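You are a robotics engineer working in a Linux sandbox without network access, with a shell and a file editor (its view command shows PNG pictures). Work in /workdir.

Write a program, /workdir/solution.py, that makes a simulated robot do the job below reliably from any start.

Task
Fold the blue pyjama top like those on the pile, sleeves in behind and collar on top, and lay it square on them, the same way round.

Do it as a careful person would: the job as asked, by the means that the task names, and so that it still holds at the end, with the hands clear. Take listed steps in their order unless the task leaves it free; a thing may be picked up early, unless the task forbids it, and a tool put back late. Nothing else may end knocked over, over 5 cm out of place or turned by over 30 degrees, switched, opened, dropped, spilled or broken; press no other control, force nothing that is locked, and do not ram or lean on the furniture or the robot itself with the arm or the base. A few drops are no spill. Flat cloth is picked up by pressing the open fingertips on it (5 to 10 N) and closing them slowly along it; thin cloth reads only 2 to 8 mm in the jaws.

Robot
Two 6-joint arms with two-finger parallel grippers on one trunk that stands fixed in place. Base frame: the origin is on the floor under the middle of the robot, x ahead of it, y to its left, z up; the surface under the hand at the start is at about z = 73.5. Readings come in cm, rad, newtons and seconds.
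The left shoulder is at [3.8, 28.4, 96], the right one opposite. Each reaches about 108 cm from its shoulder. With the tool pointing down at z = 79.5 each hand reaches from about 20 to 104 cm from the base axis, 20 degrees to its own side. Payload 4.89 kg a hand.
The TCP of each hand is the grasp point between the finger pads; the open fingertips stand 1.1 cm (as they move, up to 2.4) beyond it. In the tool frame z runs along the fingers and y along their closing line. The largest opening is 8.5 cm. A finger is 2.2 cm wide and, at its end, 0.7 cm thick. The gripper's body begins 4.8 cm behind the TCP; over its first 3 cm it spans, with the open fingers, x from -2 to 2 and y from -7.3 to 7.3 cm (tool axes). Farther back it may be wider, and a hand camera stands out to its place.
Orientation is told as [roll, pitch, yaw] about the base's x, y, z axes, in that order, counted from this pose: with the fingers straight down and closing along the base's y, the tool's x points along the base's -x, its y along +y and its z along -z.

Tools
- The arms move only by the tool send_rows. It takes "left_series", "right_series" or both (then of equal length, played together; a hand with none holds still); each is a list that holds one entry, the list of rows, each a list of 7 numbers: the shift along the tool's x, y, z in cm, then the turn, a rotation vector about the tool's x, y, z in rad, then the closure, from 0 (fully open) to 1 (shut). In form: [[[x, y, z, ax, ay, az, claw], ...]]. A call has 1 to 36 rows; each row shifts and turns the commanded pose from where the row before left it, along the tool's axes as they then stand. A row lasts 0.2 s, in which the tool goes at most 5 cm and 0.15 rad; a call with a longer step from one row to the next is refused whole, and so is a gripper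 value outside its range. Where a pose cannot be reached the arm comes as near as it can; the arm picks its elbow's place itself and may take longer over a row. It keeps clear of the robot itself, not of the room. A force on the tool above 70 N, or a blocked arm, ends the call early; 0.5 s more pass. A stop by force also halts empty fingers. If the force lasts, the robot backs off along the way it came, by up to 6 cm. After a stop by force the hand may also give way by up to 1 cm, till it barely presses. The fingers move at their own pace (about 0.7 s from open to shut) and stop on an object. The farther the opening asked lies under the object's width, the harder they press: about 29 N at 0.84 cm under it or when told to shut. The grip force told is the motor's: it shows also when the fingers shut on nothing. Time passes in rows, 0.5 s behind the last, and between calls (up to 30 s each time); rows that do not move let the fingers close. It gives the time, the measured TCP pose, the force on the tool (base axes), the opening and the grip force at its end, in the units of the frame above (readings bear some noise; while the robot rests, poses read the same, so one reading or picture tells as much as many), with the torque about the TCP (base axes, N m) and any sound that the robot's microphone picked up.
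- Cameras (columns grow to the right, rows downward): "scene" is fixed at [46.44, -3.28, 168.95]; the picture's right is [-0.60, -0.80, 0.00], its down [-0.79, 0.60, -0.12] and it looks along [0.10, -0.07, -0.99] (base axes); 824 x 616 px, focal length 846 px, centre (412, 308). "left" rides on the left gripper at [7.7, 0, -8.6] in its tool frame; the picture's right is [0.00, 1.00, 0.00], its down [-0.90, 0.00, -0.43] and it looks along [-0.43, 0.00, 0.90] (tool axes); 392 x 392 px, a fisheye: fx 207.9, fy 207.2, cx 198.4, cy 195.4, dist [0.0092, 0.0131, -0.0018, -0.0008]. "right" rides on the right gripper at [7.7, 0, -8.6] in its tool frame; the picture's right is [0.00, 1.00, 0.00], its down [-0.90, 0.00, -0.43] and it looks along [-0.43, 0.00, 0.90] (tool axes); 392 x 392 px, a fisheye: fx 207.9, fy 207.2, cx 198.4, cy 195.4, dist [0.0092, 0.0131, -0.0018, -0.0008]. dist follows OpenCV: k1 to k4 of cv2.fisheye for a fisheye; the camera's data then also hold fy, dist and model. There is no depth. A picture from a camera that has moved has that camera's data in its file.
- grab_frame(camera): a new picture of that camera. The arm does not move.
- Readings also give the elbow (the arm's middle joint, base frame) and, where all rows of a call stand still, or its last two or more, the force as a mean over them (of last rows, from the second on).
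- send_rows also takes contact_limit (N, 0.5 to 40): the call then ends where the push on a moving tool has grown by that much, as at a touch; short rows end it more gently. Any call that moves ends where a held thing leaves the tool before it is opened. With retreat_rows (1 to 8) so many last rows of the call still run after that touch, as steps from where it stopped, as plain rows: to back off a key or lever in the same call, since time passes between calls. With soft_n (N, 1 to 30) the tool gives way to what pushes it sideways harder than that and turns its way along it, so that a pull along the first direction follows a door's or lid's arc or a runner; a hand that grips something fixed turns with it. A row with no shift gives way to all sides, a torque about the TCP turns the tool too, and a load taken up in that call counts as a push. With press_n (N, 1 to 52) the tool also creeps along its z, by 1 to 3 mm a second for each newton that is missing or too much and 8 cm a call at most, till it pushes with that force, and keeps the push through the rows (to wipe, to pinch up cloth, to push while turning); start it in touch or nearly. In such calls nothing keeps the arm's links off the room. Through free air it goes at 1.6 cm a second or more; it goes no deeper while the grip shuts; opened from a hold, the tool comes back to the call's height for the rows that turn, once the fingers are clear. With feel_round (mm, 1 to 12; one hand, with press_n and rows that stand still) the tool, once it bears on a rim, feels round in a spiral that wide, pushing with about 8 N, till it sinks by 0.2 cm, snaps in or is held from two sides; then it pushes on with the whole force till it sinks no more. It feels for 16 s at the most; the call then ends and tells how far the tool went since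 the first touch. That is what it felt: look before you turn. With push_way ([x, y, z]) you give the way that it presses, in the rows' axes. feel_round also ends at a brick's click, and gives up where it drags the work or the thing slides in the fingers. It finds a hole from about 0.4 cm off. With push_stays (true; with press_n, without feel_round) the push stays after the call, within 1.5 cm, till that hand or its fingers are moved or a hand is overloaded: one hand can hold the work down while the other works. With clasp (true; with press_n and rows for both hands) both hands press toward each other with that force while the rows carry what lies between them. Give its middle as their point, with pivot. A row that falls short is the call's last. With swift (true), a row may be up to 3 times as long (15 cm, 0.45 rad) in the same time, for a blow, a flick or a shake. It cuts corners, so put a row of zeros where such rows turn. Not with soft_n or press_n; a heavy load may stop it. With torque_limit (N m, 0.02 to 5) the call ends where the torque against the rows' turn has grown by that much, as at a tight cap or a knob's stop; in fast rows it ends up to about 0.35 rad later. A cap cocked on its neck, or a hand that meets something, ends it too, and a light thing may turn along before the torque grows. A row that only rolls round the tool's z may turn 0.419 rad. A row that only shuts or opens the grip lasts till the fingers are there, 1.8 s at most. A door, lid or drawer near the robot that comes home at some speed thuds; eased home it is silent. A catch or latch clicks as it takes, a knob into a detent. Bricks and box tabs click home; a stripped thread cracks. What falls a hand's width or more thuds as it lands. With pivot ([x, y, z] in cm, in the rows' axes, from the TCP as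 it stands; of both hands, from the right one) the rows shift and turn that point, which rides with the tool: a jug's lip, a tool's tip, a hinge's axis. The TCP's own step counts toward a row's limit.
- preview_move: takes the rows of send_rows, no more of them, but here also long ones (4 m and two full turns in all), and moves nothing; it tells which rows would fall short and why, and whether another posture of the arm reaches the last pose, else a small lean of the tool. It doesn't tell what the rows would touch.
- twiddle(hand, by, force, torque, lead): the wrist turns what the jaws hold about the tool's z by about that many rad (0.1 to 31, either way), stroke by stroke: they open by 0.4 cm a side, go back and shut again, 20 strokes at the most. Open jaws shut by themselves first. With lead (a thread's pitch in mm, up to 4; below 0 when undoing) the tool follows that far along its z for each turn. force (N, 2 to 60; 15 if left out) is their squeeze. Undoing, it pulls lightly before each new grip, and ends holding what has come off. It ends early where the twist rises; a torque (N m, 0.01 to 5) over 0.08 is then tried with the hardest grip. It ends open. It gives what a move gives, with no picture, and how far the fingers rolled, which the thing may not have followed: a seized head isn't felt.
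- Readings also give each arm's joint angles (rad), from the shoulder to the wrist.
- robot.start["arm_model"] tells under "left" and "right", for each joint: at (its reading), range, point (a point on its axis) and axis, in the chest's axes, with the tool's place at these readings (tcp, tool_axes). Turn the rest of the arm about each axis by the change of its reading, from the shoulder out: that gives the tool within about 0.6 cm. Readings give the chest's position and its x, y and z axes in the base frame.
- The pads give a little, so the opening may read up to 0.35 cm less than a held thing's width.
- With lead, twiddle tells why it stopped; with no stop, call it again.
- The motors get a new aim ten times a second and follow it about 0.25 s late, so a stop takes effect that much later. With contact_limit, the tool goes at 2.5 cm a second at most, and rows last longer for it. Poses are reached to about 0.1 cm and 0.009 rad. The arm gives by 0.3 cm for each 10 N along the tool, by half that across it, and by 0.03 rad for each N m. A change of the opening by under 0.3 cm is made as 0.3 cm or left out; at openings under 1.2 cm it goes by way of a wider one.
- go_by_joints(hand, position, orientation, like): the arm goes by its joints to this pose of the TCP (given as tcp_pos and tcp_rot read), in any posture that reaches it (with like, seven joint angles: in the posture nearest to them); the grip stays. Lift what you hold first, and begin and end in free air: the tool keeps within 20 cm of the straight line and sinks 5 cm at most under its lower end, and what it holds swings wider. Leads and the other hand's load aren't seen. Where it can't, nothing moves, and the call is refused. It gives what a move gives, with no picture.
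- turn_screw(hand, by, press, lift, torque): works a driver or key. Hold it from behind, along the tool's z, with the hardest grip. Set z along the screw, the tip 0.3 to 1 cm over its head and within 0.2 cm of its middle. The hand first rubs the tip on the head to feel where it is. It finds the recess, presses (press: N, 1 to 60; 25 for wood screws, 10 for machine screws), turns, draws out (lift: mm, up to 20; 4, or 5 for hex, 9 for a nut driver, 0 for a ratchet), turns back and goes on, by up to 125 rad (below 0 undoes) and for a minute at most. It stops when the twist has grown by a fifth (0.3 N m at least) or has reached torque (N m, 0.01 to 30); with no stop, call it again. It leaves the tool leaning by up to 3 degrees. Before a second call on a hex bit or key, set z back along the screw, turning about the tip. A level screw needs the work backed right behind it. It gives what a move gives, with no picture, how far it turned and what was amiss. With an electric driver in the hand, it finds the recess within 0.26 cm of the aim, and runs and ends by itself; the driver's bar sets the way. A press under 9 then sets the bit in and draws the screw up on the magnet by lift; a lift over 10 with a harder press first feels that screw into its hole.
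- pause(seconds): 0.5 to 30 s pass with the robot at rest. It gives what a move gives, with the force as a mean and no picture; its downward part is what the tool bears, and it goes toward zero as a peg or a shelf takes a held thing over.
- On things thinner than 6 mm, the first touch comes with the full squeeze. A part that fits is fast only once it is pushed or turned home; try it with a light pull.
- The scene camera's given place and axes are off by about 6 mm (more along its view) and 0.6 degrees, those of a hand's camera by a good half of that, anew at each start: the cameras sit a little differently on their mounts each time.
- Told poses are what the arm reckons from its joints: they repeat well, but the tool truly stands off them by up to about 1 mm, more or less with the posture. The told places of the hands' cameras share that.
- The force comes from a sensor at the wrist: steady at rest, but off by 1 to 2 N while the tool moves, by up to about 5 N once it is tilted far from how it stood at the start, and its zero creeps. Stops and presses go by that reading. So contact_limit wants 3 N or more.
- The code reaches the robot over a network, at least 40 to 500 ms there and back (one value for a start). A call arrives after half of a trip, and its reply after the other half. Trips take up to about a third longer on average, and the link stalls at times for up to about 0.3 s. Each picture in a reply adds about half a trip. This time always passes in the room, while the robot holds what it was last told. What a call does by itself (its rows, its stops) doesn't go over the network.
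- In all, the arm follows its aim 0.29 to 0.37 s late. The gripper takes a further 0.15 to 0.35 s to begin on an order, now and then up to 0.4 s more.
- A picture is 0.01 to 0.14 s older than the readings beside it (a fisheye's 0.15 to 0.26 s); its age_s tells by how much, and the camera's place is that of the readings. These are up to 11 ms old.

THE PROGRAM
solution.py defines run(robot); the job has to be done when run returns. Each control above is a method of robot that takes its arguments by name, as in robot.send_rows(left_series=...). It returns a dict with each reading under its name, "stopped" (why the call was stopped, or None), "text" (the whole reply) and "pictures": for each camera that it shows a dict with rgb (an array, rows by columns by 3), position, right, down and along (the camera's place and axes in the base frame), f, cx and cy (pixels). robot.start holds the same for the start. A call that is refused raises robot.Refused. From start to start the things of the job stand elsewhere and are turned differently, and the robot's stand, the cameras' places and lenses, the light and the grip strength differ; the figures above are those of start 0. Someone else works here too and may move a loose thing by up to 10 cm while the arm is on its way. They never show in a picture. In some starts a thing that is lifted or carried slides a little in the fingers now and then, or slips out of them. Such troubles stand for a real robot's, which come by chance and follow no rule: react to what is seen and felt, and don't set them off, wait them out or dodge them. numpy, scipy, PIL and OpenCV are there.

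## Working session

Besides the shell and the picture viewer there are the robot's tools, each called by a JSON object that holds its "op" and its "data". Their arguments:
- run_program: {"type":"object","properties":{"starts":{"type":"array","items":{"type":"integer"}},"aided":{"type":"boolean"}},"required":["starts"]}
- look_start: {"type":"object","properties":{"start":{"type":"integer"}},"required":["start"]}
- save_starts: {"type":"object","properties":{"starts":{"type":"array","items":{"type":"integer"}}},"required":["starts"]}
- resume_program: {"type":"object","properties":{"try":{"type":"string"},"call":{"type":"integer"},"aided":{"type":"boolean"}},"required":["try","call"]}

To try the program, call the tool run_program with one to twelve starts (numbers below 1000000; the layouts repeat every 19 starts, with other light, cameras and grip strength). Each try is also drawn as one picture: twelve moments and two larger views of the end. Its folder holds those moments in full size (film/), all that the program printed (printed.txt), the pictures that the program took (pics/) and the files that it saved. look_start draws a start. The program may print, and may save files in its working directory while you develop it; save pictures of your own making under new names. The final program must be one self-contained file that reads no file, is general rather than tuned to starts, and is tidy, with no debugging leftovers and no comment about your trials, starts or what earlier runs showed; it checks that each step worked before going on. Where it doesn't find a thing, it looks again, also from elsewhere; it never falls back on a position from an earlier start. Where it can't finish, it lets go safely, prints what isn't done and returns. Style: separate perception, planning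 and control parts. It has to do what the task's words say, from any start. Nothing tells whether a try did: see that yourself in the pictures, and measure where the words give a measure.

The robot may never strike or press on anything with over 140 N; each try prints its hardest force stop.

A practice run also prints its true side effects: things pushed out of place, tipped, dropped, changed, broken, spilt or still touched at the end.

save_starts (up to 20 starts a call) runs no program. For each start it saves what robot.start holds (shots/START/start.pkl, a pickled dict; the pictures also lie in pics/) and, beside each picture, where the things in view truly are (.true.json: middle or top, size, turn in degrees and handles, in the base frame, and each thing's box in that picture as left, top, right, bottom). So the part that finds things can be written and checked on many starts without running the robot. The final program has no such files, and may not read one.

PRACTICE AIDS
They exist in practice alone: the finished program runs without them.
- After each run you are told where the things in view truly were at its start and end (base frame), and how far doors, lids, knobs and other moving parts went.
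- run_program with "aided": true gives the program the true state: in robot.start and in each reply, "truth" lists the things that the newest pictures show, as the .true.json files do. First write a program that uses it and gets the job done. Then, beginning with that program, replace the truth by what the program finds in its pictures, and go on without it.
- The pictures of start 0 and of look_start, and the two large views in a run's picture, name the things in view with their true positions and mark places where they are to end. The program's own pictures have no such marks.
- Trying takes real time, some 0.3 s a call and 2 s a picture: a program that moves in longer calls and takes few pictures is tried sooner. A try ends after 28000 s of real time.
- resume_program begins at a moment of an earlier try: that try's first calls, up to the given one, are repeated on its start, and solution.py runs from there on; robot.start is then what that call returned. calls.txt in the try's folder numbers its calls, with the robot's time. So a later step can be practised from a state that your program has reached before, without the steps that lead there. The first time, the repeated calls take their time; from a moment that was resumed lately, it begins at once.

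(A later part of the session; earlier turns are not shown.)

```bash
cd /workdir/dev; cat e_job.py
```

```text
# --------------------------------------------------------------------------- the job

class Eyes:
    """Takes the hands' cameras to where they see the table, the pile and the top."""

    STANDS = (((50, 5), (50, -58)), ((62, 20), (52, -85)), ((62, -8), (36, -92)))

    def __init__(self, arms, room):
        self.arms, self.room = arms, room
        self.where = None

    def look(self, spot, height, z, yaw=0.0, slant=0.0, hand="right"):
        self.arms.travel({hand: self.room.viewpoint(hand, spot, height, yaw, slant)}, settle=2)
        return TopView(self.arms.picture(hand), z)

    def survey(self):
        """Finds the table with the things on it, the pile and the loose top."""
        cameras, places = [], []
        for stands in self.STANDS:
            self.arms.travel({hand: self.room.eased(hand, pose(xy, TABLE_Z + 48, gap=JAW))
                              for hand, xy in zip(HANDS, stands)}, settle=2)
            cameras += [self.arms.picture(hand) for hand in HANDS]
            try:
                self.room.furnish(Table(cameras))
            except Missed:
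                continue
            for camera in cameras[-2:]:
                for shape in TopView(camera, TABLE_Z + 3).shapes(self.room.table.top(3.0)):
                    if shape.whole and all(distance(shape.centre, other.centre) > 12 for other in places):
                        places.append(shape)
            if len(places) >= 2 and any(self._measure_pile(shape.centre)
                                        for shape in sorted(places, key=squareness, reverse=True)):
                break
        else:
            raise Trouble("the pile and the loose top were not both found")
        self.where = max(places, key=lambda shape: (distance(shape.centre, self.room.pile.centre) > 15, shape.area)).centre
        for polygon in self.room.table.things:
            spot = min(rim(polygon), key=lambda point: distance(point, self.where))
            hand = min(HANDS, key=lambda h: distance(self.room.arms[h].base[:2], spot))
            cameras.append(self.look(spot, 36, TABLE_Z, hand=hand).camera)
        self.room.furnish(Table(cameras))

    def _folded_top(self, spot, z, height=31, yaw=0.0, slant=0.0):
        view = self.look(spot, height, z, yaw, slant)
        shapes = [shape for shape in view.shapes() if looks_folded(shape) and distance(shape.centre, spot) < 15]
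        return (view.camera, shapes[0]) if shapes else None

    def _measure_pile(self, spot):
        """Looks at the pile from several sides, which also tells its height and how the camera sits."""
        z = TABLE_Z + 3.4
        for _ in range(2):
            first = self._folded_top(spot, z)
            if first is None:
                return False
            spot, moon = first[1].centre, first[1].mark_places()[0]
            views = [self._folded_top(spot, z, 33, slant=slant) for slant in (0.5, -0.5)]
            views += [self._folded_top(spot - 6.0 * direction(yaw), z, yaw=yaw) for yaw in (-1.9, 1.3)]
            views = [view for view in views if view and distance(view[1].mark_places()[0], moon) < 2.0]
            if len(views) >= 3:
                self.arms.mount["right"], z = triangulate(*zip(first, *views), z)
                print("MOUNT", len(views), self.arms.mount["right"] * [1, 1, 1, 57, 57, 57, 100], "%.2f" % z); pickle.dump([v[0].data for v in [first] + views], open("calib.pkl", "wb"))  #DEV
                break
        return self.check_pile(spot, z + 0.8)

    def check_pile(self, spot, top):
        """Measures where the pile lies now; tells whether it was found."""
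        seen = self._folded_top(spot, top - 0.8)
        if seen:
            self.room.pile = Pile(seen[1], top)
            P = self.room.pile; print("PILE", P.centre, "%.1f" % np.degrees(heading(P.frame.up)), "%.1f x %.1f top %.1f" % (P.length, P.width, top), [(x["centre"], x.get("yaw")) for x in truth(self.arms.last_frame, "folded pyjama top")])  #DEV
        return seen is not None

    def pile_top(self):
        """The outline of the pile together with what lies on it."""
        pile = self.room.pile
        view = self.look(pile.centre, 34, pile.top + 0.3)
        shapes = [shape for shape in view.shapes() if pile.block.beside(shape.points).min() < 0]
        if not shapes:
            raise Trouble("the pile is not to be seen")
        SEEN(self, view, shapes[0])  #DEV
        return shapes[0]

    def top(self, height=40, z=TABLE_Z + 0.3):
        """The outline of the loose top, looked for where it was last and then all over the table."""
        table, spot = self.room.table, self.where
        elsewhere = [np.array([table.near + 25, y]) for y in (-15, -50, 10, -80)]
        for attempt in range(7):
            view = self.look(spot, height + 2 * min(attempt, 3), z)
            shapes = [shape for shape in view.shapes(table.top(8.0) & ~self.room.pile.hidden(view)) if shape.area > 210]
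            if shapes:
                shape = min(shapes, key=lambda s: distance(s.centre, spot))
                if shape.whole and distance(shape.centre, spot) < 12:
                    self.where = shape.centre
                    SEEN(self, view, shape)  #DEV
                    return shape
                spot = shape.centre
            elif elsewhere:
                spot = elsewhere.pop(0)
        raise Hidden("the loose top is not to be seen")


class Job:
    """Spreads the top face down, folds its sides in and its shoulders over, and draws it onto the pile."""

    def __init__(self, robot):
        self.room = Room(robot.start)
        self.arms = Arms(robot, self.room)
        self.eyes = Eyes(self.arms, self.room)
        self.site, self.landing, self.last_held, self.towed = None, None, [], False

    def take(self, shape, alternatives):
        """Pinches the cloth for the first list of strokes that the arms can do, and returns the hands' paths."""
        plan = next(filter(None, map(self.room.assign, alternatives)), None)
        if plan is None:
            raise OutOfReach("the arms cannot reach the cloth where they would have to")
        MARK(self.eyes, plan)  #DEV
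        self.arms.hover(plan)
        hand = max(plan)
        if has_moved(shape, TopView(self.arms.picture(hand), shape.z, jaws_open=False), plan[hand][0].spot):
            raise Missed("the top has been moved")
        self.arms.pinch(plan)
        return {hand: poses for hand, (_, poses) in plan.items()}

    def move(self, shape, alternatives, opening=1.8):
        """Takes the cloth, carries it and lets go. A miss shows in the next look, so it is only reported."""
        try:
            paths = self.take(shape, alternatives)
        except Missed as reason:
            print("Trying again: %s." % reason)
            return False
        if getattr(self, "split", None): paths = SPLIT(self, paths)  #DEV
        held = self.arms.carry(paths)
        self.arms.release(paths, opening)
        return held

    def fetch(self, shape):
        """Brings the top to the landing with one hand."""
        corners = sorted(loose_corners(shape), key=lambda corner: -corner[3])
        self.move(shape, ([fetch(loose_grip(shape, corner), self.landing)] for corner in corners))
        self.eyes.where = self.landing.at(20.0)

    def clear_pile(self):
        """Lifts the top off the pile by the corner that stands out most, and brings it to the landing."""
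        pile, shape = self.room.pile, self.eyes.pile_top()
        corner = shape.outline[np.argmax(np.linalg.norm(shape.outline - pile.centre, axis=1))]
        inward = unit(pile.centre - corner)
        height = (pile.top - TABLE_Z + 0.3) * (pile.block.beside(corner + 5.5 * inward) < 0.5)
        self.move(shape, [[fetch(Grip(corner + 3.0 * inward, inward, opening=4.5, height=height), self.landing)]])
        self.eyes.where = self.landing.at(20.0)

    def find_top(self):
        try:
            return self.eyes.top()
        except Hidden:
            if not self.towed:
                raise
        self.clear_pile()
        return self.eyes.top()

    def stretch_out(self, shape):
        """Hangs the heap up by its two outermost corners, draws it taut and lays it down away from the robot."""
        pairs = outermost_pairs(shape, self.last_held)[:3]
        paths = self.take(shape, (heap_stretch(shape, pair, self.landing, shift) for pair in pairs for shift in (0, 5, -5)))
        self.arms.carry({hand: path[:4] for hand, path in paths.items()}, step=4.8)
        between = paths["left"][4][:2] - paths["right"][4][:2]
        wider = unit(between) * (self.arms.stretch() - np.linalg.norm(between)) / 2
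        paths = {hand: [self.room.eased(hand, changed(p, xy=p[:2] + side * wider)) for p in paths[hand][3:]]
                 for hand, side in zip(HANDS, (1, -1))}
        self.arms.carry(paths)
        self.arms.release(paths)
        self.last_held, self.eyes.where = [path[-1][:2] for path in paths.values()], self.landing.at(20.0)

    def lay_by_hem(self, top, hem):
        """Lifts the top by its hem and lays it down with its face below."""
        frames = stages(self.room, self.site, -hem[0].up if top.face_up() else hem[0].up)
        self.move(top.shape, (hem_lift(hem, top.face_up(), frame) for frame in frames))
        self.eyes.where = self.landing.at(21.0)

    def draw_aside(self, top, side):
        """Draws the flat top to the left into the site, or to the right toward the landing; tells whether it could."""
        frames = [self.site] if side > 0 else landings(self.room, self.site)
        stations = side_stations(self.room.table, top.shape, top.frame, side)
        try:
            self.move(top.shape, (side_draw(top, side, stations, frame) for frame in frames))
        except OutOfReach:
            return False
        self.eyes.where = frames[0].at(21.0)
        return True

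    def lies_flat(self, top):
        """Whether it lies smooth and face down, in or near the site."""
        hanging = excess(self.room.table.near + 1.0 - top.frame.origin[0]) * 3
        along, across = self.site.of(top.frame.origin)
        print("FLAT", top.frame.origin, "%.2f" % heading(top.frame.up), "L %.1f w %.1f flat %.3f marks %d" % (top.length, top.width, top.flatness(), len(top.shape.marks)), top.shape.sleeve_tip(top.frame, 1), top.shape.sleeve_tip(top.frame, -1))  #DEV
        return (not top.shape.marks and top.flatness() > 0.85 and top.length > TOP_LENGTH - 1.8 - hanging
                and top.frame.up @ self.site.up > 0.97 and abs(along) < 5.0 and -18.0 < across < 5.0)

    def spread(self):
        """Lays the top flat and face down in the site, with its sleeves out, and returns its measures."""
        expected, hem_lifts, returns = None, 0, 0
        for _ in range(18):
            shape = self.find_top()
            hem = find_hem(shape, expected)
            top = hem and Garment(shape, hem[0].up, 22.0)
            try:
                if top and self.lies_flat(top):
                    side = 1 if self.site.of(top.frame.origin)[1] < -4.5 else -1
                    returns += side < 0
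                    if side < 0 and (top.sleeves_out() or returns > 2) or not self.draw_aside(top, side):
                        return top
                elif top and hem_lifts < 3:
                    hem_lifts += 1
                    self.lay_by_hem(top, hem)
                else:
                    hem_lifts = 0
                    self.stretch_out(shape)
                expected = self.site.up
            except OutOfReach:
                self.fetch(shape)
            except Missed as reason:
                print("Trying again: %s." % reason)
        raise Trouble("the top could not be spread flat")

    def fold_side(self, frame, shape, side):
        """Turns one side with its sleeve in, and returns the top's frame and outline after that."""
        width = self.room.pile.width
        for _ in range(4):
            stations = [station for station in side_stations(self.room.table, shape, frame, side)
                        if side * frame.of(shape.edge(frame.at(station), side * frame.across))[1] > width / 2 + 3.0]
            if not stations:
                return frame, shape
            self.move(shape, [side_fold(shape, frame, side, width, stations)])
            before, shape = shape, self.eyes.top()
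            frame = followed(frame, before, shape, -side)
            print("SIDE", side, extents(frame.of(shape.points), np.arange(3, 40, 4), 0)[:, (side + 1) // 2])  #DEV
        raise Spoilt("a side does not stay folded in")

    def fold_over(self, frame, shape):
        """Brings the shoulders over the hem, and returns the packet."""
        for _ in range(3):
            strip = Garment(shape, frame.up, 34.0)
            print("STRIP", strip.frame.origin, "%.2f L %.1f w %.1f" % (heading(strip.frame.up), strip.length, strip.width))  #DEV
            self.split = "collar"  #DEV
            self.move(shape, [collar_fold(strip, self.room.pile.length - 0.1, max(self.room.table.near + 7.5, 33.0))])
            self.eyes.where = strip.frame.at(12.0)
            shape = self.eyes.top(30, TABLE_Z + 1.5)
            if np.ptp(frame.of(shape.points)[:, 0]) < 0.85 * TOP_LENGTH:
                packet = Packet(shape, -frame.up)
                print("PACKET", packet.frame.origin, "%.2f L %.1f w %.1f" % (heading(packet.frame.up), packet.length, packet.width), "marks", packet.marks.mean(0), packet.faults(self.room.pile))  #DEV
                return packet
            shape = self.eyes.top()
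        raise Spoilt("the shoulders do not stay folded over")

    def fold(self):
        top = self.spread()
        frame, shape = top.frame, top.shape
        for side in (-1, 1):
            frame, shape = self.fold_side(frame, shape, side)
        return self.fold_over(frame, shape)

    def goal(self, packet):
        return Frame(self.room.pile.frame.at(-packet.length / 2), self.room.pile.frame.up)

    def stack(self, packet):
        """Draws the packet onto the pile. Where the fingers miss or lose it, it is looked for and taken anew."""
        for _ in range(3):
            self.eyes.check_pile(self.room.pile.centre, self.room.pile.top)
            self.towed = True
            self.split = "tow"  #DEV
            if self.move(packet.shape, Tow(self.room, packet, self.goal(packet)).climbs(), 2.4):
                return packet
            shape = self.eyes.top(30, TABLE_Z + 1.5)
            frame = packet.found_in(shape, shape.centre)
            packet = frame and Packet(shape, frame.up)
            if not packet or packet.faults(self.room.pile):
                break
        raise Spoilt("the folded top did not get onto the pile")

    def set_square(self, packet):
        """Checks how the packet lies on the pile, and pulls it into place if it is off."""
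        pile, goal = self.room.pile, self.goal(packet)
        for pulls_left in (2, 1, 0):
            shape = self.eyes.pile_top()
            frame = packet.found_in(shape, goal.at(*packet.marks[0]))
            STACKED(self, packet, frame, goal, shape)  #DEV
            if frame is None:
                raise Spoilt("the top does not lie smooth on the pile")
            off = max(pile.overhang(shape), packet.miss(frame, goal) - 0.7)
            pulls = nudges(packet, frame, goal, pile) if off > NUDGE_FROM and pulls_left else []
            if not pulls:
                break
            self.move(shape, pulls, 2.4)
        if off > 2.7:
            raise Spoilt("the top does not lie square on the pile")

    def attempt(self, last):
        """Folds the top and stacks it. A poor fold is undone, except in the last attempt."""
        packet = self.fold()
        faults = packet.faults(self.room.pile)
        if faults and not last:
            raise Spoilt(faults[0])
        self.set_square(self.stack(packet))
        if faults:
            raise Trouble("the top is not folded neatly: " + faults[0])

    def run(self):
        self.eyes.survey()
        self.site = choose_site(self.room)
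        self.landing = landings(self.room, self.site)[0]
        T = self.room.table; print("SITE", self.site.origin, heading(self.site.up), "table", np.array([T.near, T.far, T.left]), [(t.min(0), t.max(0)) for t in T.things])  #DEV
        for _ in range(ATTEMPTS - 1):
            try:
                return self.attempt(last=False)
            except Spoilt as reason:
                print("Starting over: %s." % reason)
        return self.attempt(last=True)


def run(robot):
    job = Job(robot)
    try:
        job.run()
    except (Trouble, robot.Refused) as reason:
        print("Not done: %s." % reason)
        job.arms.let_go()
    job.arms.park()
```

```bash
cd /workdir/dev; cat c_plan.py
```

```text
# --------------------------------------------------------------------------- planning

class Grip:
    """A pinch: the fingers stand `opening` apart round `spot` and close along `closing`.

    The hand follows by `sweep` while they close, so that the finger ahead can stay where it is.
    """

    def __init__(self, spot, closing, opening=3.2, sweep=0.0, lean=UPRIGHT, height=0.0):
        self.spot, self.closing = np.array(spot[:2], float), unit(closing)
        self.opening, self.sweep, self.lean, self.height = opening, sweep, np.array(lean, float), height
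        self.held = self.spot + self.closing * sweep

    def twisted(self, angle):
        closing = direction(heading(self.closing) + angle)
        return Grip(self.held - closing * self.sweep, closing, self.opening, self.sweep, self.lean, self.height)


class Stroke:
    """A grip and the way points after it: (xy, z, turn since the pinch, the lean that suits the cloth best)."""

    def __init__(self, grip, way):
        self.grip = grip
        self.way = [(grip.held, TOUCH_Z + 0.2 + grip.height, 0.0, grip.lean)] + list(way)


def shortage(room):
    """A cost that is nil with 3 cm of room or more, and steep with none."""
    return 0.04 * excess(3.0 - room) ** 2 + 30.0 * excess(0.5 - room)


class Room:
    """Checks poses against the arms' reach, each other and the furniture, and picks hands and leans."""

    LEANS = np.array([[0.0, 0.0]] + [r * direction(a) for r, n in ((0.25, 8), (0.5, 12), (0.75, 12))
                                     for a in np.arange(n) * 2 * np.pi / n])
    TILTS = np.array([0.0, 0.15, -0.15, 0.3, -0.3, 0.45, -0.45, 0.6, -0.6])
    TRUNK = Block(Frame((-20, 0), (1, 0)).rectangle(37, 42), 80.0)

    def __init__(self, start):
        self.arms = {hand: ArmModel(start, hand) for hand in HANDS}
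        self.table, self.things, self.surroundings, self.pile = None, [], [], None

    def furnish(self, table):
        """Takes note of the things on the table, and keeps off what may stand behind it and beside its far half."""
        self.table = table
        self.things = [Block(polygon, TABLE_Z + 4.8) for polygon in table.things]
        behind = Frame((table.far + 1, 0), (1, 0)).rectangle(50, 400)
        beside = Frame((table.near + 35, table.left + 52), (1, 0)).rectangle(100, 100)
        self.surroundings = [Block(behind, 300.0), Block(beside, TABLE_Z + 40)]

    def _free(self, hand, poses):
        room, tails, heads = links = self.arms[hand].links(poses)
        points = tails[:, :, None] + (heads - tails)[:, :, None] * np.linspace(0, 1, 5)[:, None]
        over_table = np.delete(points[..., 2].min(2) - TABLE_Z - ArmModel.RADII, ArmModel.FINGERS, axis=1)
        room = np.minimum(room, over_table.min(1) - 1.0)
        for block in [self.TRUNK] + self.things + self.surroundings + ([self.pile.block] if self.pile else []):
            room = np.minimum(room, (block.gap(points).min(2) - ArmModel.RADII).min(1))
        return room, links

    def margin(self, paths):
        """The least room, in cm, along both hands' lists of poses; below 0 the move cannot be made."""
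        rows = densify(paths, step=4.0, turn=0.25)
        (a, one), (b, two) = (self._free(hand, rows[hand]) for hand in HANDS)
        return float(min(a.min(), b.min(), link_gap(one, two).min() - 2.5))

    def fits(self, hand, wish):
        return self._free(hand, wish)[0][0] > 0.5

    def eased(self, hand, wish):
        """The pose itself, or the one with the nearest lean that leaves the arm room."""
        poses = np.array([wish] + [changed(wish, lean=lean) for lean in self.LEANS])
        return poses[np.argmin(((poses - wish) ** 2).sum(1) + shortage(self._free(hand, poses)[0]))]

    def viewpoint(self, hand, spot, height, yaw=0.0, slant=0.0):
        """A pose within reach from which the hand's camera looks down on `spot`, or at it from one side."""
        base = self.arms[hand].base[:2]
        out = spot + 0.12 * height * direction(yaw) - base
        lean = min(0.4, excess(np.linalg.norm(out) - 74.0) / 35)
        place = base + unit(out) * np.clip(np.linalg.norm(out), 34.0, 74.0 + 22 * lean)
        aside = perp(unit(out))
        return self.eased(hand, pose(place + height * np.sin(slant) * aside, TABLE_Z + height * np.cos(slant), yaw,
                                     slant * aside - lean * unit(out), JAW))

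    def _options(self, hand, grip, point, yaw, pinching):
        """The poses that may serve at one way point, with their costs and the arm's links."""
        xy, z, turn, wish = point
        leans = np.vstack([wish, self.LEANS])
        if pinching:
            leans = np.outer(self.TILTS, perp(grip.closing)) + np.clip(wish @ grip.closing, -0.1, 0.1) * grip.closing
        poses = np.array([pose(xy, z, yaw + turn, lean, pinching * (grip.opening + 2 * grip.sweep)) for lean in leans])
        if z < TABLE_Z + 11:
            slant = np.linalg.norm(leans, axis=1)
            poses[:, :2] += TIP * np.sinc(slant / np.pi)[:, None] * leans
            poses[:, 2] -= TIP * (1 - np.cos(slant)) - 0.9 * np.sin(slant)
        room, links = self._free(hand, poses)
        cost = ((leans - wish) ** 2).sum(1) + shortage(room)
        best = np.argsort(cost)[:16]
        return poses[best], cost[best], [part[best] for part in links]

    def _cheapest(self, options):
        """The best leans along the way, given both hands' options at each way point, by dynamic programming."""
        total, trails, before = None, None, None
        for (lp, lc, ll), (rp, rc, rl) in zip(options["left"], options["right"]):
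            i, j = np.indices((len(lp), len(rp))).reshape(2, -1)
            cost = lc[i] + rc[j] + shortage(link_gap([a[i] for a in ll], [a[j] for a in rl]) - 2.5)
            leans = np.hstack([lp[i, 4:6], rp[j, 4:6]])
            if total is None:
                total, trails = cost, [[pair] for pair in zip(lp[i], rp[j])]
            else:
                steps = total + 0.5 * ((leans[:, None] - before) ** 2).sum(-1)
                total = cost + steps.min(1)
                trails = [trails[k] + [pair] for k, pair in zip(steps.argmin(1), zip(lp[i], rp[j]))]
            before = leans
        trail = trails[int(total.argmin())]
        return float(total.min()), {hand: [pair[k] for pair in trail] for k, hand in enumerate(HANDS)}

    def _choices(self, hand, stroke, twists):
        """The few cheapest ways for one hand to do a stroke, each as (grip, options at the way points)."""
        found = []
        for twist in twists:
            grip = stroke.grip.twisted(twist)
            for yaw in heading(grip.closing) + np.pi * (np.arange(-2, 2) + 0.5):
                way = [self._options(hand, grip, point, yaw, i == 0) for i, point in enumerate(stroke.way)]
                found.append((sum(options[1][0] for options in way) + abs(twist), grip, way))
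        found.sort(key=lambda choice: choice[0])
        return [choice[1:] for choice in found[:1 + min(len(twists), 3)] if choice[0] < 30]

    def _best(self, strokes, twists):
        idle = {h: [(PARKED[h][None], np.zeros(1), self.arms[h].links(PARKED[h]))] * len(strokes[0].way) for h in HANDS}
        best, plan = np.inf, None
        for order in itertools.permutations(HANDS, len(strokes)):
            for choice in itertools.product(*(self._choices(hand, stroke, twists) for hand, stroke in zip(order, strokes))):
                cost, paths = self._cheapest({**idle, **{hand: way for hand, (_, way) in zip(order, choice)}})
                cost += 0.01 * sum(abs(path[0][3]) for path in paths.values())
                cost += sum(distance(grip.closing, stroke.grip.closing) for (grip, _), stroke in zip(choice, strokes))
                if cost < best and self.margin({hand: path[:1] + path for hand, path in paths.items()}) > 0:
                    best, plan = cost, {hand: (grip, paths[hand]) for hand, (grip, _) in zip(order, choice)}
        print("PLAN twists %d cost %.2f" % (len(twists), best))  #DEV
        return best, plan

    def assign(self, strokes):
        """Returns {hand: (grip, poses)} for one or two strokes at once, or None; cramped grips are turned."""
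        found = self._best(strokes, [0.0])
        if found[0] > 6.0:
            found = min(found, self._best(strokes, [0.0, 0.45, -0.45, 0.9, -0.9]), key=lambda f: f[0])
        return found[1]

    def strain(self, points):
        """For each hand, a rough cost of working at these points, too near to its shoulder or too far."""
        spans = np.array([np.linalg.norm(points - self.arms[hand].base[:2], axis=-1) for hand in HANDS])
        return 0.04 * excess(33.0 - spans) ** 2 + 0.025 * excess(spans - 81.0) ** 2 + 0.1 * excess(spans - 86.0) ** 2

    def crowding(self, points, wish):
        """A cost for cloth at these points coming nearer than `wish` to the things on the table."""
        return sum(excess(wish - block.beside(points).min()) ** 2 for block in self.things)

    def unfitness(self, frame, pairs, clearance=5.0):
        """A cost for the top lying flat in this frame, with both hands at work at each pair of its places."""
        cloth = frame.at(*rim(PATTERN).T)
        strain = self.strain(frame.at(*np.moveaxis(np.array(pairs, float), -1, 0)))
        return (np.minimum(strain[0, :, 0] + strain[1, :, 1], strain[0, :, 1] + strain[1, :, 0]).sum()
                + 2.0 * self.crowding(cloth, 0.3) + 0.03 * self.crowding(cloth, 4.5)
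                + 0.5 * excess(clearance - self.pile.block.beside(cloth).min()) ** 2
                + excess(max(self.table.near + 0.5, 23.0) - cloth[:, 0].min()) ** 2
                + excess(cloth[:, 1].max() + 1.0 - self.table.left) ** 2)


def beside(site, aside):
    return Frame(site.at(0.0, -aside), site.up)


def landings(room, site):
    """Where the top may first be laid flat: to the right of the site, so that a sleeve has room to roll out."""
    frames = [beside(site, aside) for aside in (12.0, 9.0)]
    return [frame for frame in frames if room.pile.block.beside(frame.at(*rim(PATTERN).T)).min() > 0] + [beside(site, 6.5)]


def choose_site(room):
    """The frame in which the top is to lie while it is folded: clear of all else and within both hands' reach."""
    left, right, hem = [(3, 14), (32, 22)], [(3, -14), (32, -22)], [(2, 13), (2, -13)]
    folds = [left, right, [(40, 7.5), (40, -7.5)], [(1, 7.5), (1, -7.5)]]

    def cost(site):
        return (room.unfitness(site, folds) + room.unfitness(beside(site, 12.0), [left, hem, [(33, 20), (33, -20)]], 0.0)
                + 0.004 * excess(46.0 - abs(site.at(10.0)[1] - room.pile.centre[1])) ** 2
                + 0.03 * excess(room.table.near + 6.0 - site.origin[0]) ** 2 + 4.0 * (heading(site.up) + 0.05) ** 2)

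    return min((Frame((room.table.near + back, y), direction(angle)) for angle in (-0.3, -0.2, -0.1, 0.0, 0.1)
                for back in np.arange(-3.0, 15.0) for y in np.arange(-30.0, 15.0, 2.0)), key=cost)


def stages(room, site, up):
    """Frames to lay a top in whose collar points along `up`: landing and site, or a stage on the turn toward them."""
    turn = wrap(heading(site.up) - heading(up))
    if abs(turn) < 1.7:
        yield from landings(room, site) + [site]
    middles = [site.at(22.0) + (x, y) for x in (-4, 0, 4) for y in range(-12, 25, 4)]
    for part in (1.55, 1.2) if abs(turn) > 1.7 else (abs(turn) / 2,):
        ups = [direction(heading(up) + way * part) for way in (1, -1) if way * turn > 0 or abs(turn) > 2.8]
        frames = [Frame(middle - 22.0 * way, way) for middle in middles for way in ups]
        yield min(frames, key=lambda frame: room.unfitness(frame, [[(2, 13), (2, -13)], [(44, 13), (44, -13)]]))


def laying(grips, frame, first, last, drop, widths, squared=False):
    """Strokes that hang the cloth up between two grips at one station and lay it down toward another.

    The first grip ends on the frame's left; `widths` are the hands' distances as it hangs and as it is laid. With
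    `squared` the fingers are turned to close along the way; else they turn with the line between them.
    """
    start, end, across = frame.at(first), frame.at(last), frame.across
    way, middle, between = unit(end - start), (grips[0].held + grips[1].held) / 2, grips[0].held - grips[1].held
    swing = wrap(heading(across) - heading(between))
    strokes = []
    for grip, side in zip(grips, (1, -1)):
        hung, out = np.outer(widths, side * across / 2)
        half = side * direction(heading(between) + swing / 2) * (np.linalg.norm(between) + widths[0]) / 4
        turn = wrap(2 * (heading(way) - heading(grip.closing))) / 2 if squared else swing
        lean = way * (0.0 if squared else 0.3)
        strokes.append(Stroke(grip, [
            (grip.held + 0.15 * (start - middle), TOUCH_Z + 8, 0.0, grip.lean),
            ((middle + start) / 2 + half, TOUCH_Z + 0.7 * drop, turn / 2, UPRIGHT),
            (start - 2 * way + hung, TOUCH_Z + drop + 3, turn, UPRIGHT),
            (start + 3 * way + out, TOUCH_Z + drop - 3, turn, UPRIGHT),
            ((start + end) / 2 + out, TOUCH_Z + 0.42 * drop, turn, 0.6 * lean),
            (end - 5 * way + out, TOUCH_Z + 2.8, turn, lean),
            (end + out, TOUCH_Z + 0.8, turn, lean)]))
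    return strokes


def loose_grip(shape, corner):
    """A grip at a loose corner, with the wrist leaning off the heap."""
    _, spot, closing, _ = corner
    return Grip(spot, closing, opening=3.6, lean=0.25 * perp(closing) * np.sign(perp(closing) @ (spot - shape.centre)))


def edge_grip(edge, inward, depth, opening=3.2, height=0.0):
    """A grip whose inner finger stays `depth` from the edge, while the outer one brings the edge up to it."""
    return Grip(edge + (depth - opening / 2) * inward, inward, opening, opening / 2, -0.09 * inward, height)


def heap_stretch(shape, pair, site, shift):
    """Strokes that hang a heap up by a pair of its corners and lay it down away from the robot."""
    grips = sorted((loose_grip(shape, corner) for corner in pair), key=lambda grip: -grip.spot @ site.across)
    apart = distance(grips[0].held, grips[1].held)
    return laying(grips, site, 2 + shift, 35 + shift, 33, (np.clip(apart, 20.0, 36.0), 41.0), squared=True)


def hem_lift(hem, turn_over, frame):
    """Strokes that hang the top up by the corners of its hem and lay it down in the frame, shoulders first."""
    axes, left, right = hem
    grips = [Grip(corner + 0.9 * axes.up - side * 1.7 * axes.across, axes.up) for corner, side in ((left, 1), (right, -1))]
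    return laying(grips[::-1] if turn_over else grips, frame, 42, 1.9, 40, (26.5, 26.5))


def fetch(grip, site):
    """A stroke that lifts the top clear of what it lies on and lays it down across the site."""
    start, end = site.at(20.0, -14.0), site.at(20.0, 18.0)
    return Stroke(grip, [(grip.held, TOUCH_Z + 15, 0.0, UPRIGHT), (0.7 * grip.held + 0.3 * start, TOUCH_Z + 42, 0.0, UPRIGHT),
                         (start, TOUCH_Z + 40, 0.0, UPRIGHT), (end, TOUCH_Z + 2, 0.0, UPRIGHT)])


def arc(start, end, heights, lean, arch, count, drift=UPRIGHT):
    """Way points of a fold: over an arch, as high as that share of its half span, while the wrist leans ahead."""
    rise = max(arch * distance(start, end) / 2, 2.5)
    return [((start + end) / 2 + (start - end) / 2 * np.cos(np.pi * u) + drift * min(1.0, 2 * u),
             TOUCH_Z + np.interp(u, (0, 1), heights) + rise * np.sin(np.pi * u), 0.0, unit(end - start) * lean * u)
            for u in np.arange(1, count + 1) / count]


def side_stations(table, shape, frame, side):
    """Where one side is taken: near the hem, but over the table, and at the tip of the sleeve."""
    return [max(3.0, table.near + 3.5 - frame.origin[0]), shape.sleeve_tip(frame, side)[0] + 0.3]


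def side_grips(shape, frame, side, stations):
    return [edge_grip(shape.edge(frame.at(station), side * frame.across), -side * frame.across, 2.5) for station in stations]


def side_draw(top, side, stations, frame):
    """Strokes that draw the flat top by one side into the frame, which rolls the other sleeve out from under it."""
    strokes = []
    for grip in side_grips(top.shape, top.frame, side, stations):
        end = frame.at(*top.frame.of(grip.held))
        strokes.append(Stroke(grip, [(0.8 * grip.held + 0.2 * end, TOUCH_Z + 1.5, 0.0, grip.lean),
                                     (end, TOUCH_Z + 0.9, 0.0, 3 * grip.lean)]))
    return strokes


def side_fold(shape, frame, side, width, stations):
    """Strokes that turn one side in, at these stations, so that it ends half of `width` from the middle line."""
    bulges = (0.5, 0.1) if side > 0 else (-0.3, -0.5)   # how far the fold ends beyond its line, at hem and sleeve
    strokes = []
    for grip in side_grips(shape, frame, side, stations):
        along, across = frame.of(grip.held)
        line = width / 2 - np.interp(along, (3, 32), bulges)
        strokes.append(Stroke(grip, arc(grip.held, frame.at(along, side * 2 * line - across), (0.3, 0.9), 0.6, 0.8, 4)))
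    return strokes


def collar_fold(strip, length, nearest):
    """Strokes that bring the shoulders over the hem and leave a packet of that length.

    The lifted shoulders first draw the strip on till its hem lies at x = `nearest` or beyond.
    """
    frame, strokes = strip.frame, []
    drawn = excess(nearest - 1.2 - frame.at(strip.length - TOP_LENGTH)[0])
    for side in (1, -1):
        edge = strip.shape.edge(frame.at(strip.length / 2, side * (strip.width / 2 - 2.0)), frame.up)
        grip = edge_grip(edge, -frame.up, *SHOULDER, height=0.2)
        along, across = frame.of(grip.held)
        start, end = frame.at(np.array([along, 2 * (strip.length - length) - along - 2.6]) + drawn, across)
        lift = [(place, TOUCH_Z + 10, 0.0, UPRIGHT) for place in (grip.held, start)]
        strokes.append(Stroke(grip, lift + arc(start, end, (0.5, 1.8), 0.7, 0.6, 6, 0.4 * side * frame.across)[1:]))
    return strokes


def corner_grip(frame, corner, middle, height):
    """A grip across a corner of a folded top."""
    return Grip(frame.at(*corner), frame.at(middle) - frame.at(*corner), opening=4.5, height=height)


def nudges(packet, frame, goal, pile):
    """Short pulls on the pile, each taking one corner of the packet to its place, the most helpful first."""
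    options = []
    for corner in itertools.product((1.6, packet.length - 5.5), np.array([1, -1]) * (packet.width / 2 - 2.0)):
        grip = corner_grip(frame, corner, packet.length / 2, pile.top - TABLE_Z + 0.3)
        gathered = grip.spot - 1.4 * grip.closing
        pull = goal.at(*corner) - gathered
        pull -= excess(pull @ grip.closing) * grip.closing
        turn = pull @ perp(-grip.closing) / 12.0
        up, z = direction(heading(frame.up) + turn), TOUCH_Z + grip.height + 1.0
        miss = packet.miss(Frame(Frame(gathered + pull, up).at(*np.negative(corner)), up), goal)
        options.append((miss, Stroke(grip, [(grip.spot, z + 0.5, 0.0, UPRIGHT),
                                            (grip.spot + pull - 0.1 * grip.closing, z, turn, UPRIGHT)])))
    print("NUDGE", [(round(m, 1), frame.of(s.grip.spot), goal.of(s.way[-1][0]) - goal.of(s.grip.spot)) for m, s in options])  #DEV
    return [[stroke] for miss, stroke in sorted(options, key=lambda option: option[0]) if miss < packet.miss(frame, goal)]


class Tow:
    """Ways to draw a folded top by a corner of its fold from the table onto the pile.

    It follows the hand like a trailer, the more closely the higher the corner is held.
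    """

    GATHER = 0.7        # how far the cloth ends beyond the fingers, for what the pinch has drawn together
    RAISED = 10.5       # how high over the pile the corner is held, so that the packet does not push it

    def __init__(self, room, packet, goal):
        self.room, self.packet, self.goal = room, packet, goal
        self.corner = np.array([1.6, 2.0 - packet.width / 2])
        self.lever = heading(self.corner - (0.8 * packet.length, 0.3 * packet.width))
        self.first, self.last = (heading(frame.up) + self.lever for frame in (packet.frame, goal))

    def _track(self, veer, lead_in, lead_out, straight, trim=0.0):
        """The hand's places, heights and ways along a Bezier curve and a line, and the packet's headings."""
        pile, last = self.room.pile, direction(self.last + trim)
        start, end = self.packet.frame.at(*self.corner), self.goal.at(*self.corner) - self.GATHER * last
        knots = [start, start + lead_in * direction(self.first + veer), end - (straight + lead_out) * last, end - straight * last]
        u = np.linspace(0, 1, 41)[:, None]
        curve = np.vstack([np.hstack([(1 - u) ** 3, 3 * u * (1 - u) ** 2, 3 * u ** 2 * (1 - u), u ** 3]) @ knots, end])
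        run = np.r_[0, np.cumsum(np.linalg.norm(np.diff(curve, axis=0), axis=1))]
        to_go = np.linspace(run[-1], 0, int(run[-1]) + 2)
        places = np.column_stack([np.interp(run[-1] - to_go, run, column) for column in curve.T])
        raised = np.maximum(np.interp(pile.block.beside(places), (4, 12), (1, 0)), np.interp(to_go, (42, 52), (1, 0)))
        heights = np.interp(raised, (0, 1), (TOUCH_Z + 1.5, pile.top + TIP + self.RAISED))
        heights = np.minimum(heights, pile.top + TIP + 1.2 + 0.62 * to_go)
        ways, headings = np.arctan2(*np.gradient(places, axis=0).T[::-1]), [self.first]
        for way, bar in zip(ways[1:], np.interp((heights - TOUCH_Z) ** 2, (0, 215), (21.0, 8.0))):
            headings.append(headings[-1] + np.sin(way - headings[-1]) / bar)
        return places, heights, ways, np.array(headings)

    def _trimmed(self, shape):
        """The track with its last line turned by as much as the packet would lag at the end."""
        return self._track(*shape, trim=wrap(self.last - self._track(*shape)[3][-1]))

    def _cost(self, places, heights, ways, headings):
        """Sharp turns buckle the packet; it should run straight as it climbs the pile, and touch nothing else."""
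        room, packet = self.room, self.packet
        outline = rim(Frame((0, 0), (1, 0)).rectangle(packet.length, packet.width), 3) - self.corner
        up = direction(headings - self.lever).T[:, None]
        cloth = places[:, None] + outline[:, :1] * up + outline[:, 1:] * up[..., ::-1] * (-1, 1)
        skew = np.abs(wrap(ways - headings))
        early = room.pile.block.beside(cloth[heights < TOUCH_Z + 6].reshape(-1, 2)).min(initial=9.0)
        span = np.linalg.norm(places - room.arms["right"].base[:2], axis=1)
        return (2.0 * (excess(skew - 0.85) ** 2).sum() + 0.05 * (skew ** 2).sum() + 4.0 * (skew[-30:] ** 2).sum()
                + 0.02 * (excess(span - 86.0) ** 2 + excess(33.0 - span) ** 2).sum()
                + room.crowding(cloth, 1.0) + 0.3 * excess(1.5 - early) ** 2
                + excess(cloth[..., 0].max() + 2.0 - room.table.far) ** 2 + 0.01 * len(places))

    def climbs(self):
        """The best few strokes."""
        shapes = itertools.product((0.0, -0.3, -0.6, -0.9, -1.2), (12, 22, 34, 46), (8, 14, 22, 32), (20, 26, 32, 40))
        grip = corner_grip(self.packet.frame, self.corner, self.packet.length / 2, 0.3)
        for track in sorted(map(self._trimmed, shapes), key=lambda track: self._cost(*track))[:12]:
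            places, heights, _, headings = track
            print("TOW cost %.2f n %d" % (self._cost(*track), len(places)), np.degrees(wrap(headings[::-1][0:56:7] - self.last)), "lever %.1f" % np.degrees(wrap(self.lever + np.pi)), "trim %.1f" % np.degrees(wrap(track[2][-1] - self.last)))  #DEV
            self.dev = track; pickle.dump((track, self.first, self.last, self.lever, self.room.pile.plan), open("tow.pkl", "wb"))  #DEV
            picks = np.linspace(0, len(places) - 1, len(places) // 6 + 2).astype(int)[1:]
            yield [Stroke(grip, [(places[i], heights[i], headings[i] - self.first, 0.6 * direction(headings[i])) for i in picks])]
```

```bash
cd /workdir/dev; cat d_ctl.py devhead.py smoke.py fake.py
```

```text
# --------------------------------------------------------------------------- control

class Arms:
    """Moves both hands along poses, and pinches, carries and lets go of cloth."""

    def __init__(self, robot, room):
        self.robot, self.room = robot, room
        self.reading = robot.start
        self.mount = {hand: None for hand in HANDS}
        self.aim = {hand: pose((0, 0), 0, gap=min(self.opening(hand), JAW)) for hand in HANDS}
        self.aim = {hand: self.measured(hand) for hand in HANDS}

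    def measured(self, hand):
        axes = Rotation.from_euler("xyz", self.reading[hand + "_tcp_rot"]).as_matrix()
        lean = unit(axes[:2, 2]) * np.arccos(np.clip(axes[2, 2], -1, 1))
        upright = Rotation.from_rotvec([lean[1], -lean[0], 0]).as_matrix() @ axes
        yaw = self.aim[hand][3] + wrap(heading(upright[:2, 0]) - self.aim[hand][3])
        place = self.reading[hand + "_tcp_pos"]
        return pose(place, place[2], yaw, lean, self.aim[hand][6])

    def opening(self, hand):
        return float(self.reading[hand + "_finger_gap"])

    def force(self, hand):
        return np.array(self.reading.get(hand + "_mean force", self.reading[hand + "_force"]), float)

    def holds(self, hands):
        return all(0.1 < self.opening(hand) < 2.5 for hand in hands)

    def picture(self, hand):
        self.last_frame = self.robot.grab_frame(camera=hand)  #DEV
        return Camera(self.last_frame["pictures"][hand], self.mount[hand])  #DEV
        return Camera(self.robot.grab_frame(camera=hand)["pictures"][hand], self.mount[hand])

    def _send(self, rows, **options):
        """Plays rows of poses in one call and tells whether the hands got to the last ones."""
        series = {}
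        for hand, poses in rows.items():
            chain = np.vstack([self.aim[hand], poses])
            axes = tool_axes(chain)
            shifts = np.einsum("nij,ni->nj", axes[:-1], np.diff(chain[:, :3], axis=0))
            turns = Rotation.from_matrix(axes[:-1].transpose(0, 2, 1) @ axes[1:]).as_rotvec()
            closure = np.clip(1 - chain[1:, 6:] / JAW, 0, 1)
            series[hand + "_series"] = [np.hstack([shifts, turns, closure]).tolist()]
        self.reading = self.robot.send_rows(**series, **options)
        arrived = not self.reading["stopped"]
        for hand, poses in rows.items():
            self.aim[hand] = poses[-1].copy()
            actual = self.measured(hand)
            there = distance(actual[:3], poses[-1][:3]) < 0.8 and distance(actual[3:6], poses[-1][3:6]) < 0.1
            arrived &= there
            if not there or self.reading["stopped"] or options or self.force(hand)[2] < 3:
                self.aim[hand] = actual
        LOG(self, rows, arrived, options)  #DEV
        return arrived

    def follow(self, paths, step=4.8, settle=0, **options):
        """Moves the given hands through their lists of poses; tells whether they got to the end."""
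        rows = densify({hand: [self.aim[hand]] + list(path) for hand, path in paths.items()}, step)
        rows = {hand: np.vstack([r] + [r[-1]] * settle) for hand, r in rows.items()}
        count = len(next(iter(rows.values())))
        return all(self._send({hand: r[i:i + 36] for hand, r in rows.items()}, **options) for i in range(0, count, 36))

    def _route(self, goals):
        """Paths to the goals over everything on the table; where need be, one hand waits or goes aside."""
        lifted, above = ({h: self.room.eased(h, changed(p[h], z=max(p[h][2], TABLE_Z + 15))) for h in HANDS}
                         for p in (self.aim, goals))
        stages = {"n": lifted, "g": above, "p": PARKED}
        best = None
        for route in ("", "gn", "ng", "pn pg", "np gp", "pp", "pn pp pg", "np pp gp", "pn pp gp", "np pp pg"):
            paths = {h: [lifted[h]] + [stages[stop[k]][h] for stop in route.split()] + [above[h]]
                     for k, h in enumerate(HANDS)}
            margin = self.room.margin(paths)
            if best is None or margin > best[0] + 0.3:
                best = margin, paths
            if margin > 0.5:
                break
        return {hand: best[1][hand] + [goals[hand]] for hand in HANDS}

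    def travel(self, goals, settle=0):
        """Takes empty hands to their goals; a hand with none is parked."""
        goals = {**PARKED, **goals}
        if not (self.follow(self._route(goals), settle=settle) or self.follow(self._route(goals), settle=settle)):
            raise Missed("an arm did not get to its place")

    def park(self):
        self.follow(self._route(PARKED))

    def hover(self, plan):
        """Brings the open fingers over their grips."""
        self.travel({hand: self._raised(hand, self._opened(*part), 7.0) for hand, part in plan.items()}, settle=1)

    @staticmethod
    def _opened(grip, poses):
        return changed(poses[0], xy=poses[0][:2] - grip.closing * grip.sweep, gap=grip.opening)

    def _raised(self, hand, start, by):
        return self.room.eased(hand, changed(start, z=start[2] + by))

    def pinch(self, plan):
        """Presses the open fingertips on the cloth and closes them along it; an empty hand tries farther in."""
        starts = {hand: self._opened(*part) for hand, part in plan.items()}
        empty = list(plan)
        for _ in range(3):
            self.follow({hand: [changed(starts[hand], z=min(starts[hand][2] + 5.5, self.aim[hand][2])), starts[hand]]
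                         for hand in empty}, contact_limit=10.0)
            if any(self.aim[hand][2] > starts[hand][2] + 3.0 for hand in empty):
                self.let_go()
                raise OutOfReach("something is in the fingers' way")
            for _ in range(3):
                self._send({hand: np.array([self.aim[hand]] * 3) for hand in empty}, press_n=7.0)
                if min(self.force(hand)[2] for hand in empty) > 4.0:
                    break
            rows = {}
            for hand in empty:
                grip, start = plan[hand][0], self.aim[hand]
                shut = changed(start, xy=start[:2] + grip.closing * grip.sweep, gap=0.0)
                rows[hand] = np.array([(start + shut) / 2 if grip.sweep else start, shut])
            self._send(rows, press_n=7.0)
            empty = [hand for hand in empty if not self.holds([hand])]
            if not empty:
                return
            self.follow({hand: [changed(self.aim[hand], z=self.aim[hand][2] + 2)] for hand in empty})
            for hand in empty:
                starts[hand][:2] += 0.7 * plan[hand][0].closing
            self.follow({hand: [changed(starts[hand], z=starts[hand][2] + 2)] for hand in empty}, settle=2)
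        self.let_go()
        raise Missed("the fingers did not take up the cloth")

    def carry(self, paths, step=4.0):
        """Takes the cloth along the paths, from their second poses on; tells whether all hands still hold it.

        If one hand loses the cloth early, the other takes it back; if late, the other goes on.
        """
        lead = max(paths)
        ahead = list(range(1, len(paths[lead])))
        for _ in range(4):
            if self.follow({hand: [changed(path[i], gap=0.0) for i in ahead] for hand, path in paths.items()}, step):
                break
            if not any(self.holds([hand]) for hand in paths):
                break
            nearest = min(ahead, key=lambda i: distance(paths[lead][i][:3], self.aim[lead][:3]))
            if not self.holds(paths) and 0 < nearest < 0.4 * len(paths[lead]):
                ahead = list(range(nearest - 1, -1, -1))
            else:
                ahead = ahead[ahead.index(nearest) + 1:] or ahead[-1:]
        return self.holds(paths)

    def stretch(self):
        """Moves the hands apart till the cloth between them is taut; returns how far apart they then are."""
        apart = unit((self.aim["left"] - self.aim["right"])[:2])
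        ways = {"left": apart / 2, "right": -apart / 2}
        for _ in range(14):
            width = distance(self.aim["left"][:2], self.aim["right"][:2])
            pull = (self.force("right") - self.force("left"))[:2] @ apart / 2
            if pull > 2.2 or width > 46.0 or not self.holds(HANDS):
                break
            step = 3.6 if pull < 0.9 and width < 34.0 else 2.6 if pull < 1.0 else 1.3
            self.follow({hand: [self.room.eased(hand, changed(p, xy=p[:2] + step * ways[hand]))]
                         for hand, p in self.aim.items()})
        return distance(self.aim["left"][:2], self.aim["right"][:2])

    def release(self, paths, opening=1.8):
        """Opens the fingers a little and draws them off the cloth, on along the way that they came."""
        opened, clear = {}, {}
        for hand, path in paths.items():
            now, onward = self.aim[hand], unit(path[-1][:2] - path[-2][:2])
            opened[hand] = changed(now, xy=now[:2] + onward * opening / 3, gap=opening)
            clear[hand] = changed(opened[hand], xy=opened[hand][:2] + onward)
            clear[hand][:3] -= 3.5 * tool_axes(now)[:, 2]
            if not self.room.fits(hand, clear[hand]):
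                opened[hand], clear[hand] = changed(now, gap=opening), changed(now, z=now[2] + 3.5, gap=opening)
        self.follow({hand: [p] for hand, p in opened.items()}, settle=1)
        self.follow({hand: [p] for hand, p in clear.items()}, step=2.0)

    def let_go(self):
        """Lowers whatever a hand still holds, opens the fingers and lifts them clear."""
        for hand in HANDS:
            if self.holds([hand]) and self.aim[hand][6] == 0 and self.aim[hand][2] > TOUCH_Z + 8:
                self.follow({hand: [self.room.eased(hand, changed(self.aim[hand], z=TOUCH_Z + 8))]})
        self.follow({hand: [changed(p, gap=max(p[6], 3.0))] for hand, p in self.aim.items()}, settle=2)
        self.follow({hand: [self._raised(hand, p, excess(TOUCH_Z + 8 - p[2]))] for hand, p in self.aim.items()})

import os, builtins, time, pickle
_LOG = open("log.txt", "a")
_T0 = time.time()
def print(*a, **k):
    k.pop("flush", None)
    builtins.print(*a, **k, file=_LOG, flush=True)
START = int(os.getcwd().split("start")[-1].split("_")[0]) if "start" in os.getcwd() else -1
np.set_printoptions(precision=2, suppress=True, linewidth=200)
def LOG(arms, rows, arrived, options):
    L = arms.reading
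    print("  mv t=%.1f w=%.0f n=%d" % (L["time"], time.time() - _T0, len(next(iter(rows.values())))), options or "",
          *[f"| {h[0]} {arms.measured(h)[:6]} g{L[h+'_finger_gap']} F{L[h+'_force']}" for h in rows],
          "" if arrived or options else "SHORT " + str([l for l in L["text"].split("\n") if "short" in l or "stopped" in l]))
def SAVE(tag, view, centre, marks=(), half=32):
    c = np.round(to_cells(centre)).astype(int); n = int(half / CELL)
    im = np.pad(view.image, ((n, n), (n, n), (0, 0)))[c[0]:c[0] + 2 * n, c[1]:c[1] + 2 * n]
    im = np.clip(cv2.resize(np.ascontiguousarray(im[::-1, ::-1, ::-1]), None, fx=2, fy=2, interpolation=cv2.INTER_CUBIC), 0, 255).astype(np.uint8)
    for m in marks:
        m = np.atleast_2d(m)
        q = np.round((2 * n - 1 - (to_cells(m) - c + n))[:, ::-1] * 2).astype(np.int32)
        if len(q) == 1: cv2.circle(im, tuple(map(int, q[0])), 4, (0, 0, 255), 1)
        else: cv2.polylines(im, [q], len(q) > 2, (0, 255, 0), 1)
    cv2.imwrite(f"o_{tag}.png", im)
    pickle.dump(view.camera.data, open(f"cam_{tag}.pkl", "wb"))
def truth(r, name="blue pyjama top"):
    return [x for x in (r.get("truth") or []) if x["name"] == name]
_N = [0]
def TRUE(frame):
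    return [(x["own_corners"], x["neck"], x["top_z"]) for x in truth(frame)]
def SEEN(eyes, view, shape):
    _N[0] += 1; eyes.dev = (str(_N[0]), view, shape.centre)
    print("VIEW", _N[0], "area %.0f" % shape.area, shape.centre, TRUE(eyes.arms.last_frame))
    SAVE(*eyes.dev)
def MARK(eyes, plan):
    SAVE(*eyes.dev, [g.spot + np.outer([-0.5, 0.5], g.closing) * g.opening for g, _ in plan.values()] + [p[-1][:2] for _, p in plan.values()])
def STACKED(job, packet, frame, goal, shape):
    P = job.room.pile; loc = P.frame.of(shape.points)
    SAVE(*job.eyes.dev, [P.plan] + ([frame.rectangle(packet.length, packet.width)] if frame else []))
    import shutil; shutil.copy("o_%s.png" % job.eyes.dev[0], "o_end.png")
    print("STACK union", loc.min(0), loc.max(0), frame and ("miss %.1f" % packet.miss(frame, goal), goal.of(frame.at(packet.length / 2)) - (packet.length / 2, 0), "turn %.1f" % np.degrees(wrap(heading(frame.up) - heading(goal.up)))), "over %.1f" % P.overhang(shape))
    items = truth(job.arms.last_frame, "folded pyjama top"); me = truth(job.arms.last_frame)
    if items and me:
        it = max(items, key=lambda x: x["centre"][2]); F = Frame(it["centre"], direction(np.radians(it["yaw"] + 90)))
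        if F.up @ P.frame.up < 0: F = Frame(F.origin, -F.up)
        me = me[0]
        print("TRUE pile", [(P.frame.of(np.array(x["centre"])), x["yaw"]) for x in items], "corners", *F.of(np.array(me["corners"])), "neck", F.of(np.array(me["neck"])), me["neck"][2], "own", *F.of(np.array(me["own_corners"])), "top", me["top_z"])
def SPLIT(job, paths):
    kind, job.split, A = job.split, None, job.arms
    if kind == "collar":
        for up in (2.0, 5.0):
            A.follow({h: [changed(p[0], xy=A.aim[h][:2], z=p[0][2] + up, gap=0.0)] for h, p in paths.items()})
        return paths
    p = paths["right"]; done = 0
    for back in (5, 3):
        k = len(p) - back; A.carry({"right": p[done:k + 1]}); done = k
        cam = A.picture("right"); pickle.dump(cam.data, open(f"cam_tow{back}.pkl", "wb")); cv2.imwrite(f"k_tow{back}.png", cam.rgb[..., ::-1])
        P = job.room.pile
        for me in truth(A.last_frame): print("MID", P.frame.of(A.aim["right"]), "neck", P.frame.of(np.array(me["neck"])), me["neck"][2], "corners", *P.frame.of(np.array(me["corners"])))
    return {"right": p[done:]}
import os,sys,pickle,time
sys.path.insert(0,'/workdir/dev')
from ld import *
from fake import Fake
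os.makedirs('/tmp/sm_start70',exist_ok=True); os.chdir('/tmp/sm_start70'); open('log.txt','w')
G={}; exec(open('/workdir/solution.py').read(),G)
sv=survey(13); c=lambda k:pickle.load(open(f'/workdir/runs/011_start70/cam_{k}.pkl','rb'))
seq=[sv[k] for k in ("L","R","P0","P1","P2","P1","P2","P0","H","H2")]+[None,c(1),None,c(3),None,c(3),None,c(3),None,c(3),None,c(4),None,c(5),None,c(7),sv["P0"],c(7),c(8),None,c(8),None,c(8)]
R=Fake(13); prev=[None]
def grab(camera):
    d=seq.pop(0) or prev[0]; prev[0]=d; return dict(pictures={camera:d})
R.grab_frame=grab
t=time.time(); G['run'](R); print(time.time()-t,len(seq))
"""Kinematic stand-in for the robot: checks rows and replays a drawn top view."""
import pickle, numpy as np
from scipy.spatial.transform import Rotation
class Fake:
    class Refused(Exception): pass
    def __init__(s, start):
        s.start=pickle.load(open(f'/workdir/shots/{start}/start.pkl','rb')); s.r=dict(s.start); s.t=0
        s.P={h:np.array(s.r[h+'_tcp_pos']) for h in('left','right')}
        s.R={h:Rotation.from_euler('xyz',s.r[h+'_tcp_rot']).as_matrix()@np.diag([-1.,1,-1]) for h in s.P}
    def send_rows(s, **k):
        for h in s.P:
            for row in k.get(h+'_series',[[]])[0]:
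                assert np.linalg.norm(row[:3])<=5 and np.linalg.norm(row[3:6])<=0.15 and 0<=row[6]<=1,row
                s.P[h]=s.P[h]+s.R[h]@row[:3]; s.R[h]=s.R[h]@Rotation.from_rotvec(row[3:6]).as_matrix(); s.r[h+'_finger_gap']=round(max(0.4,8.5*(1-row[6])),2)
            s.r[h+'_tcp_pos']=list(s.P[h]); s.r[h+'_tcp_rot']=list(Rotation.from_matrix(s.R[h]@np.diag([-1.,1,-1])).as_euler('xyz'))
        n=max(len(k.get(h+'_series',[[]])[0]) for h in s.P); assert 0<n<=36
        s.t+=0.2*n+0.7; s.r['time']=s.t
        return dict(s.r)
    def grab_frame(s, camera): return dict(s.r)
```

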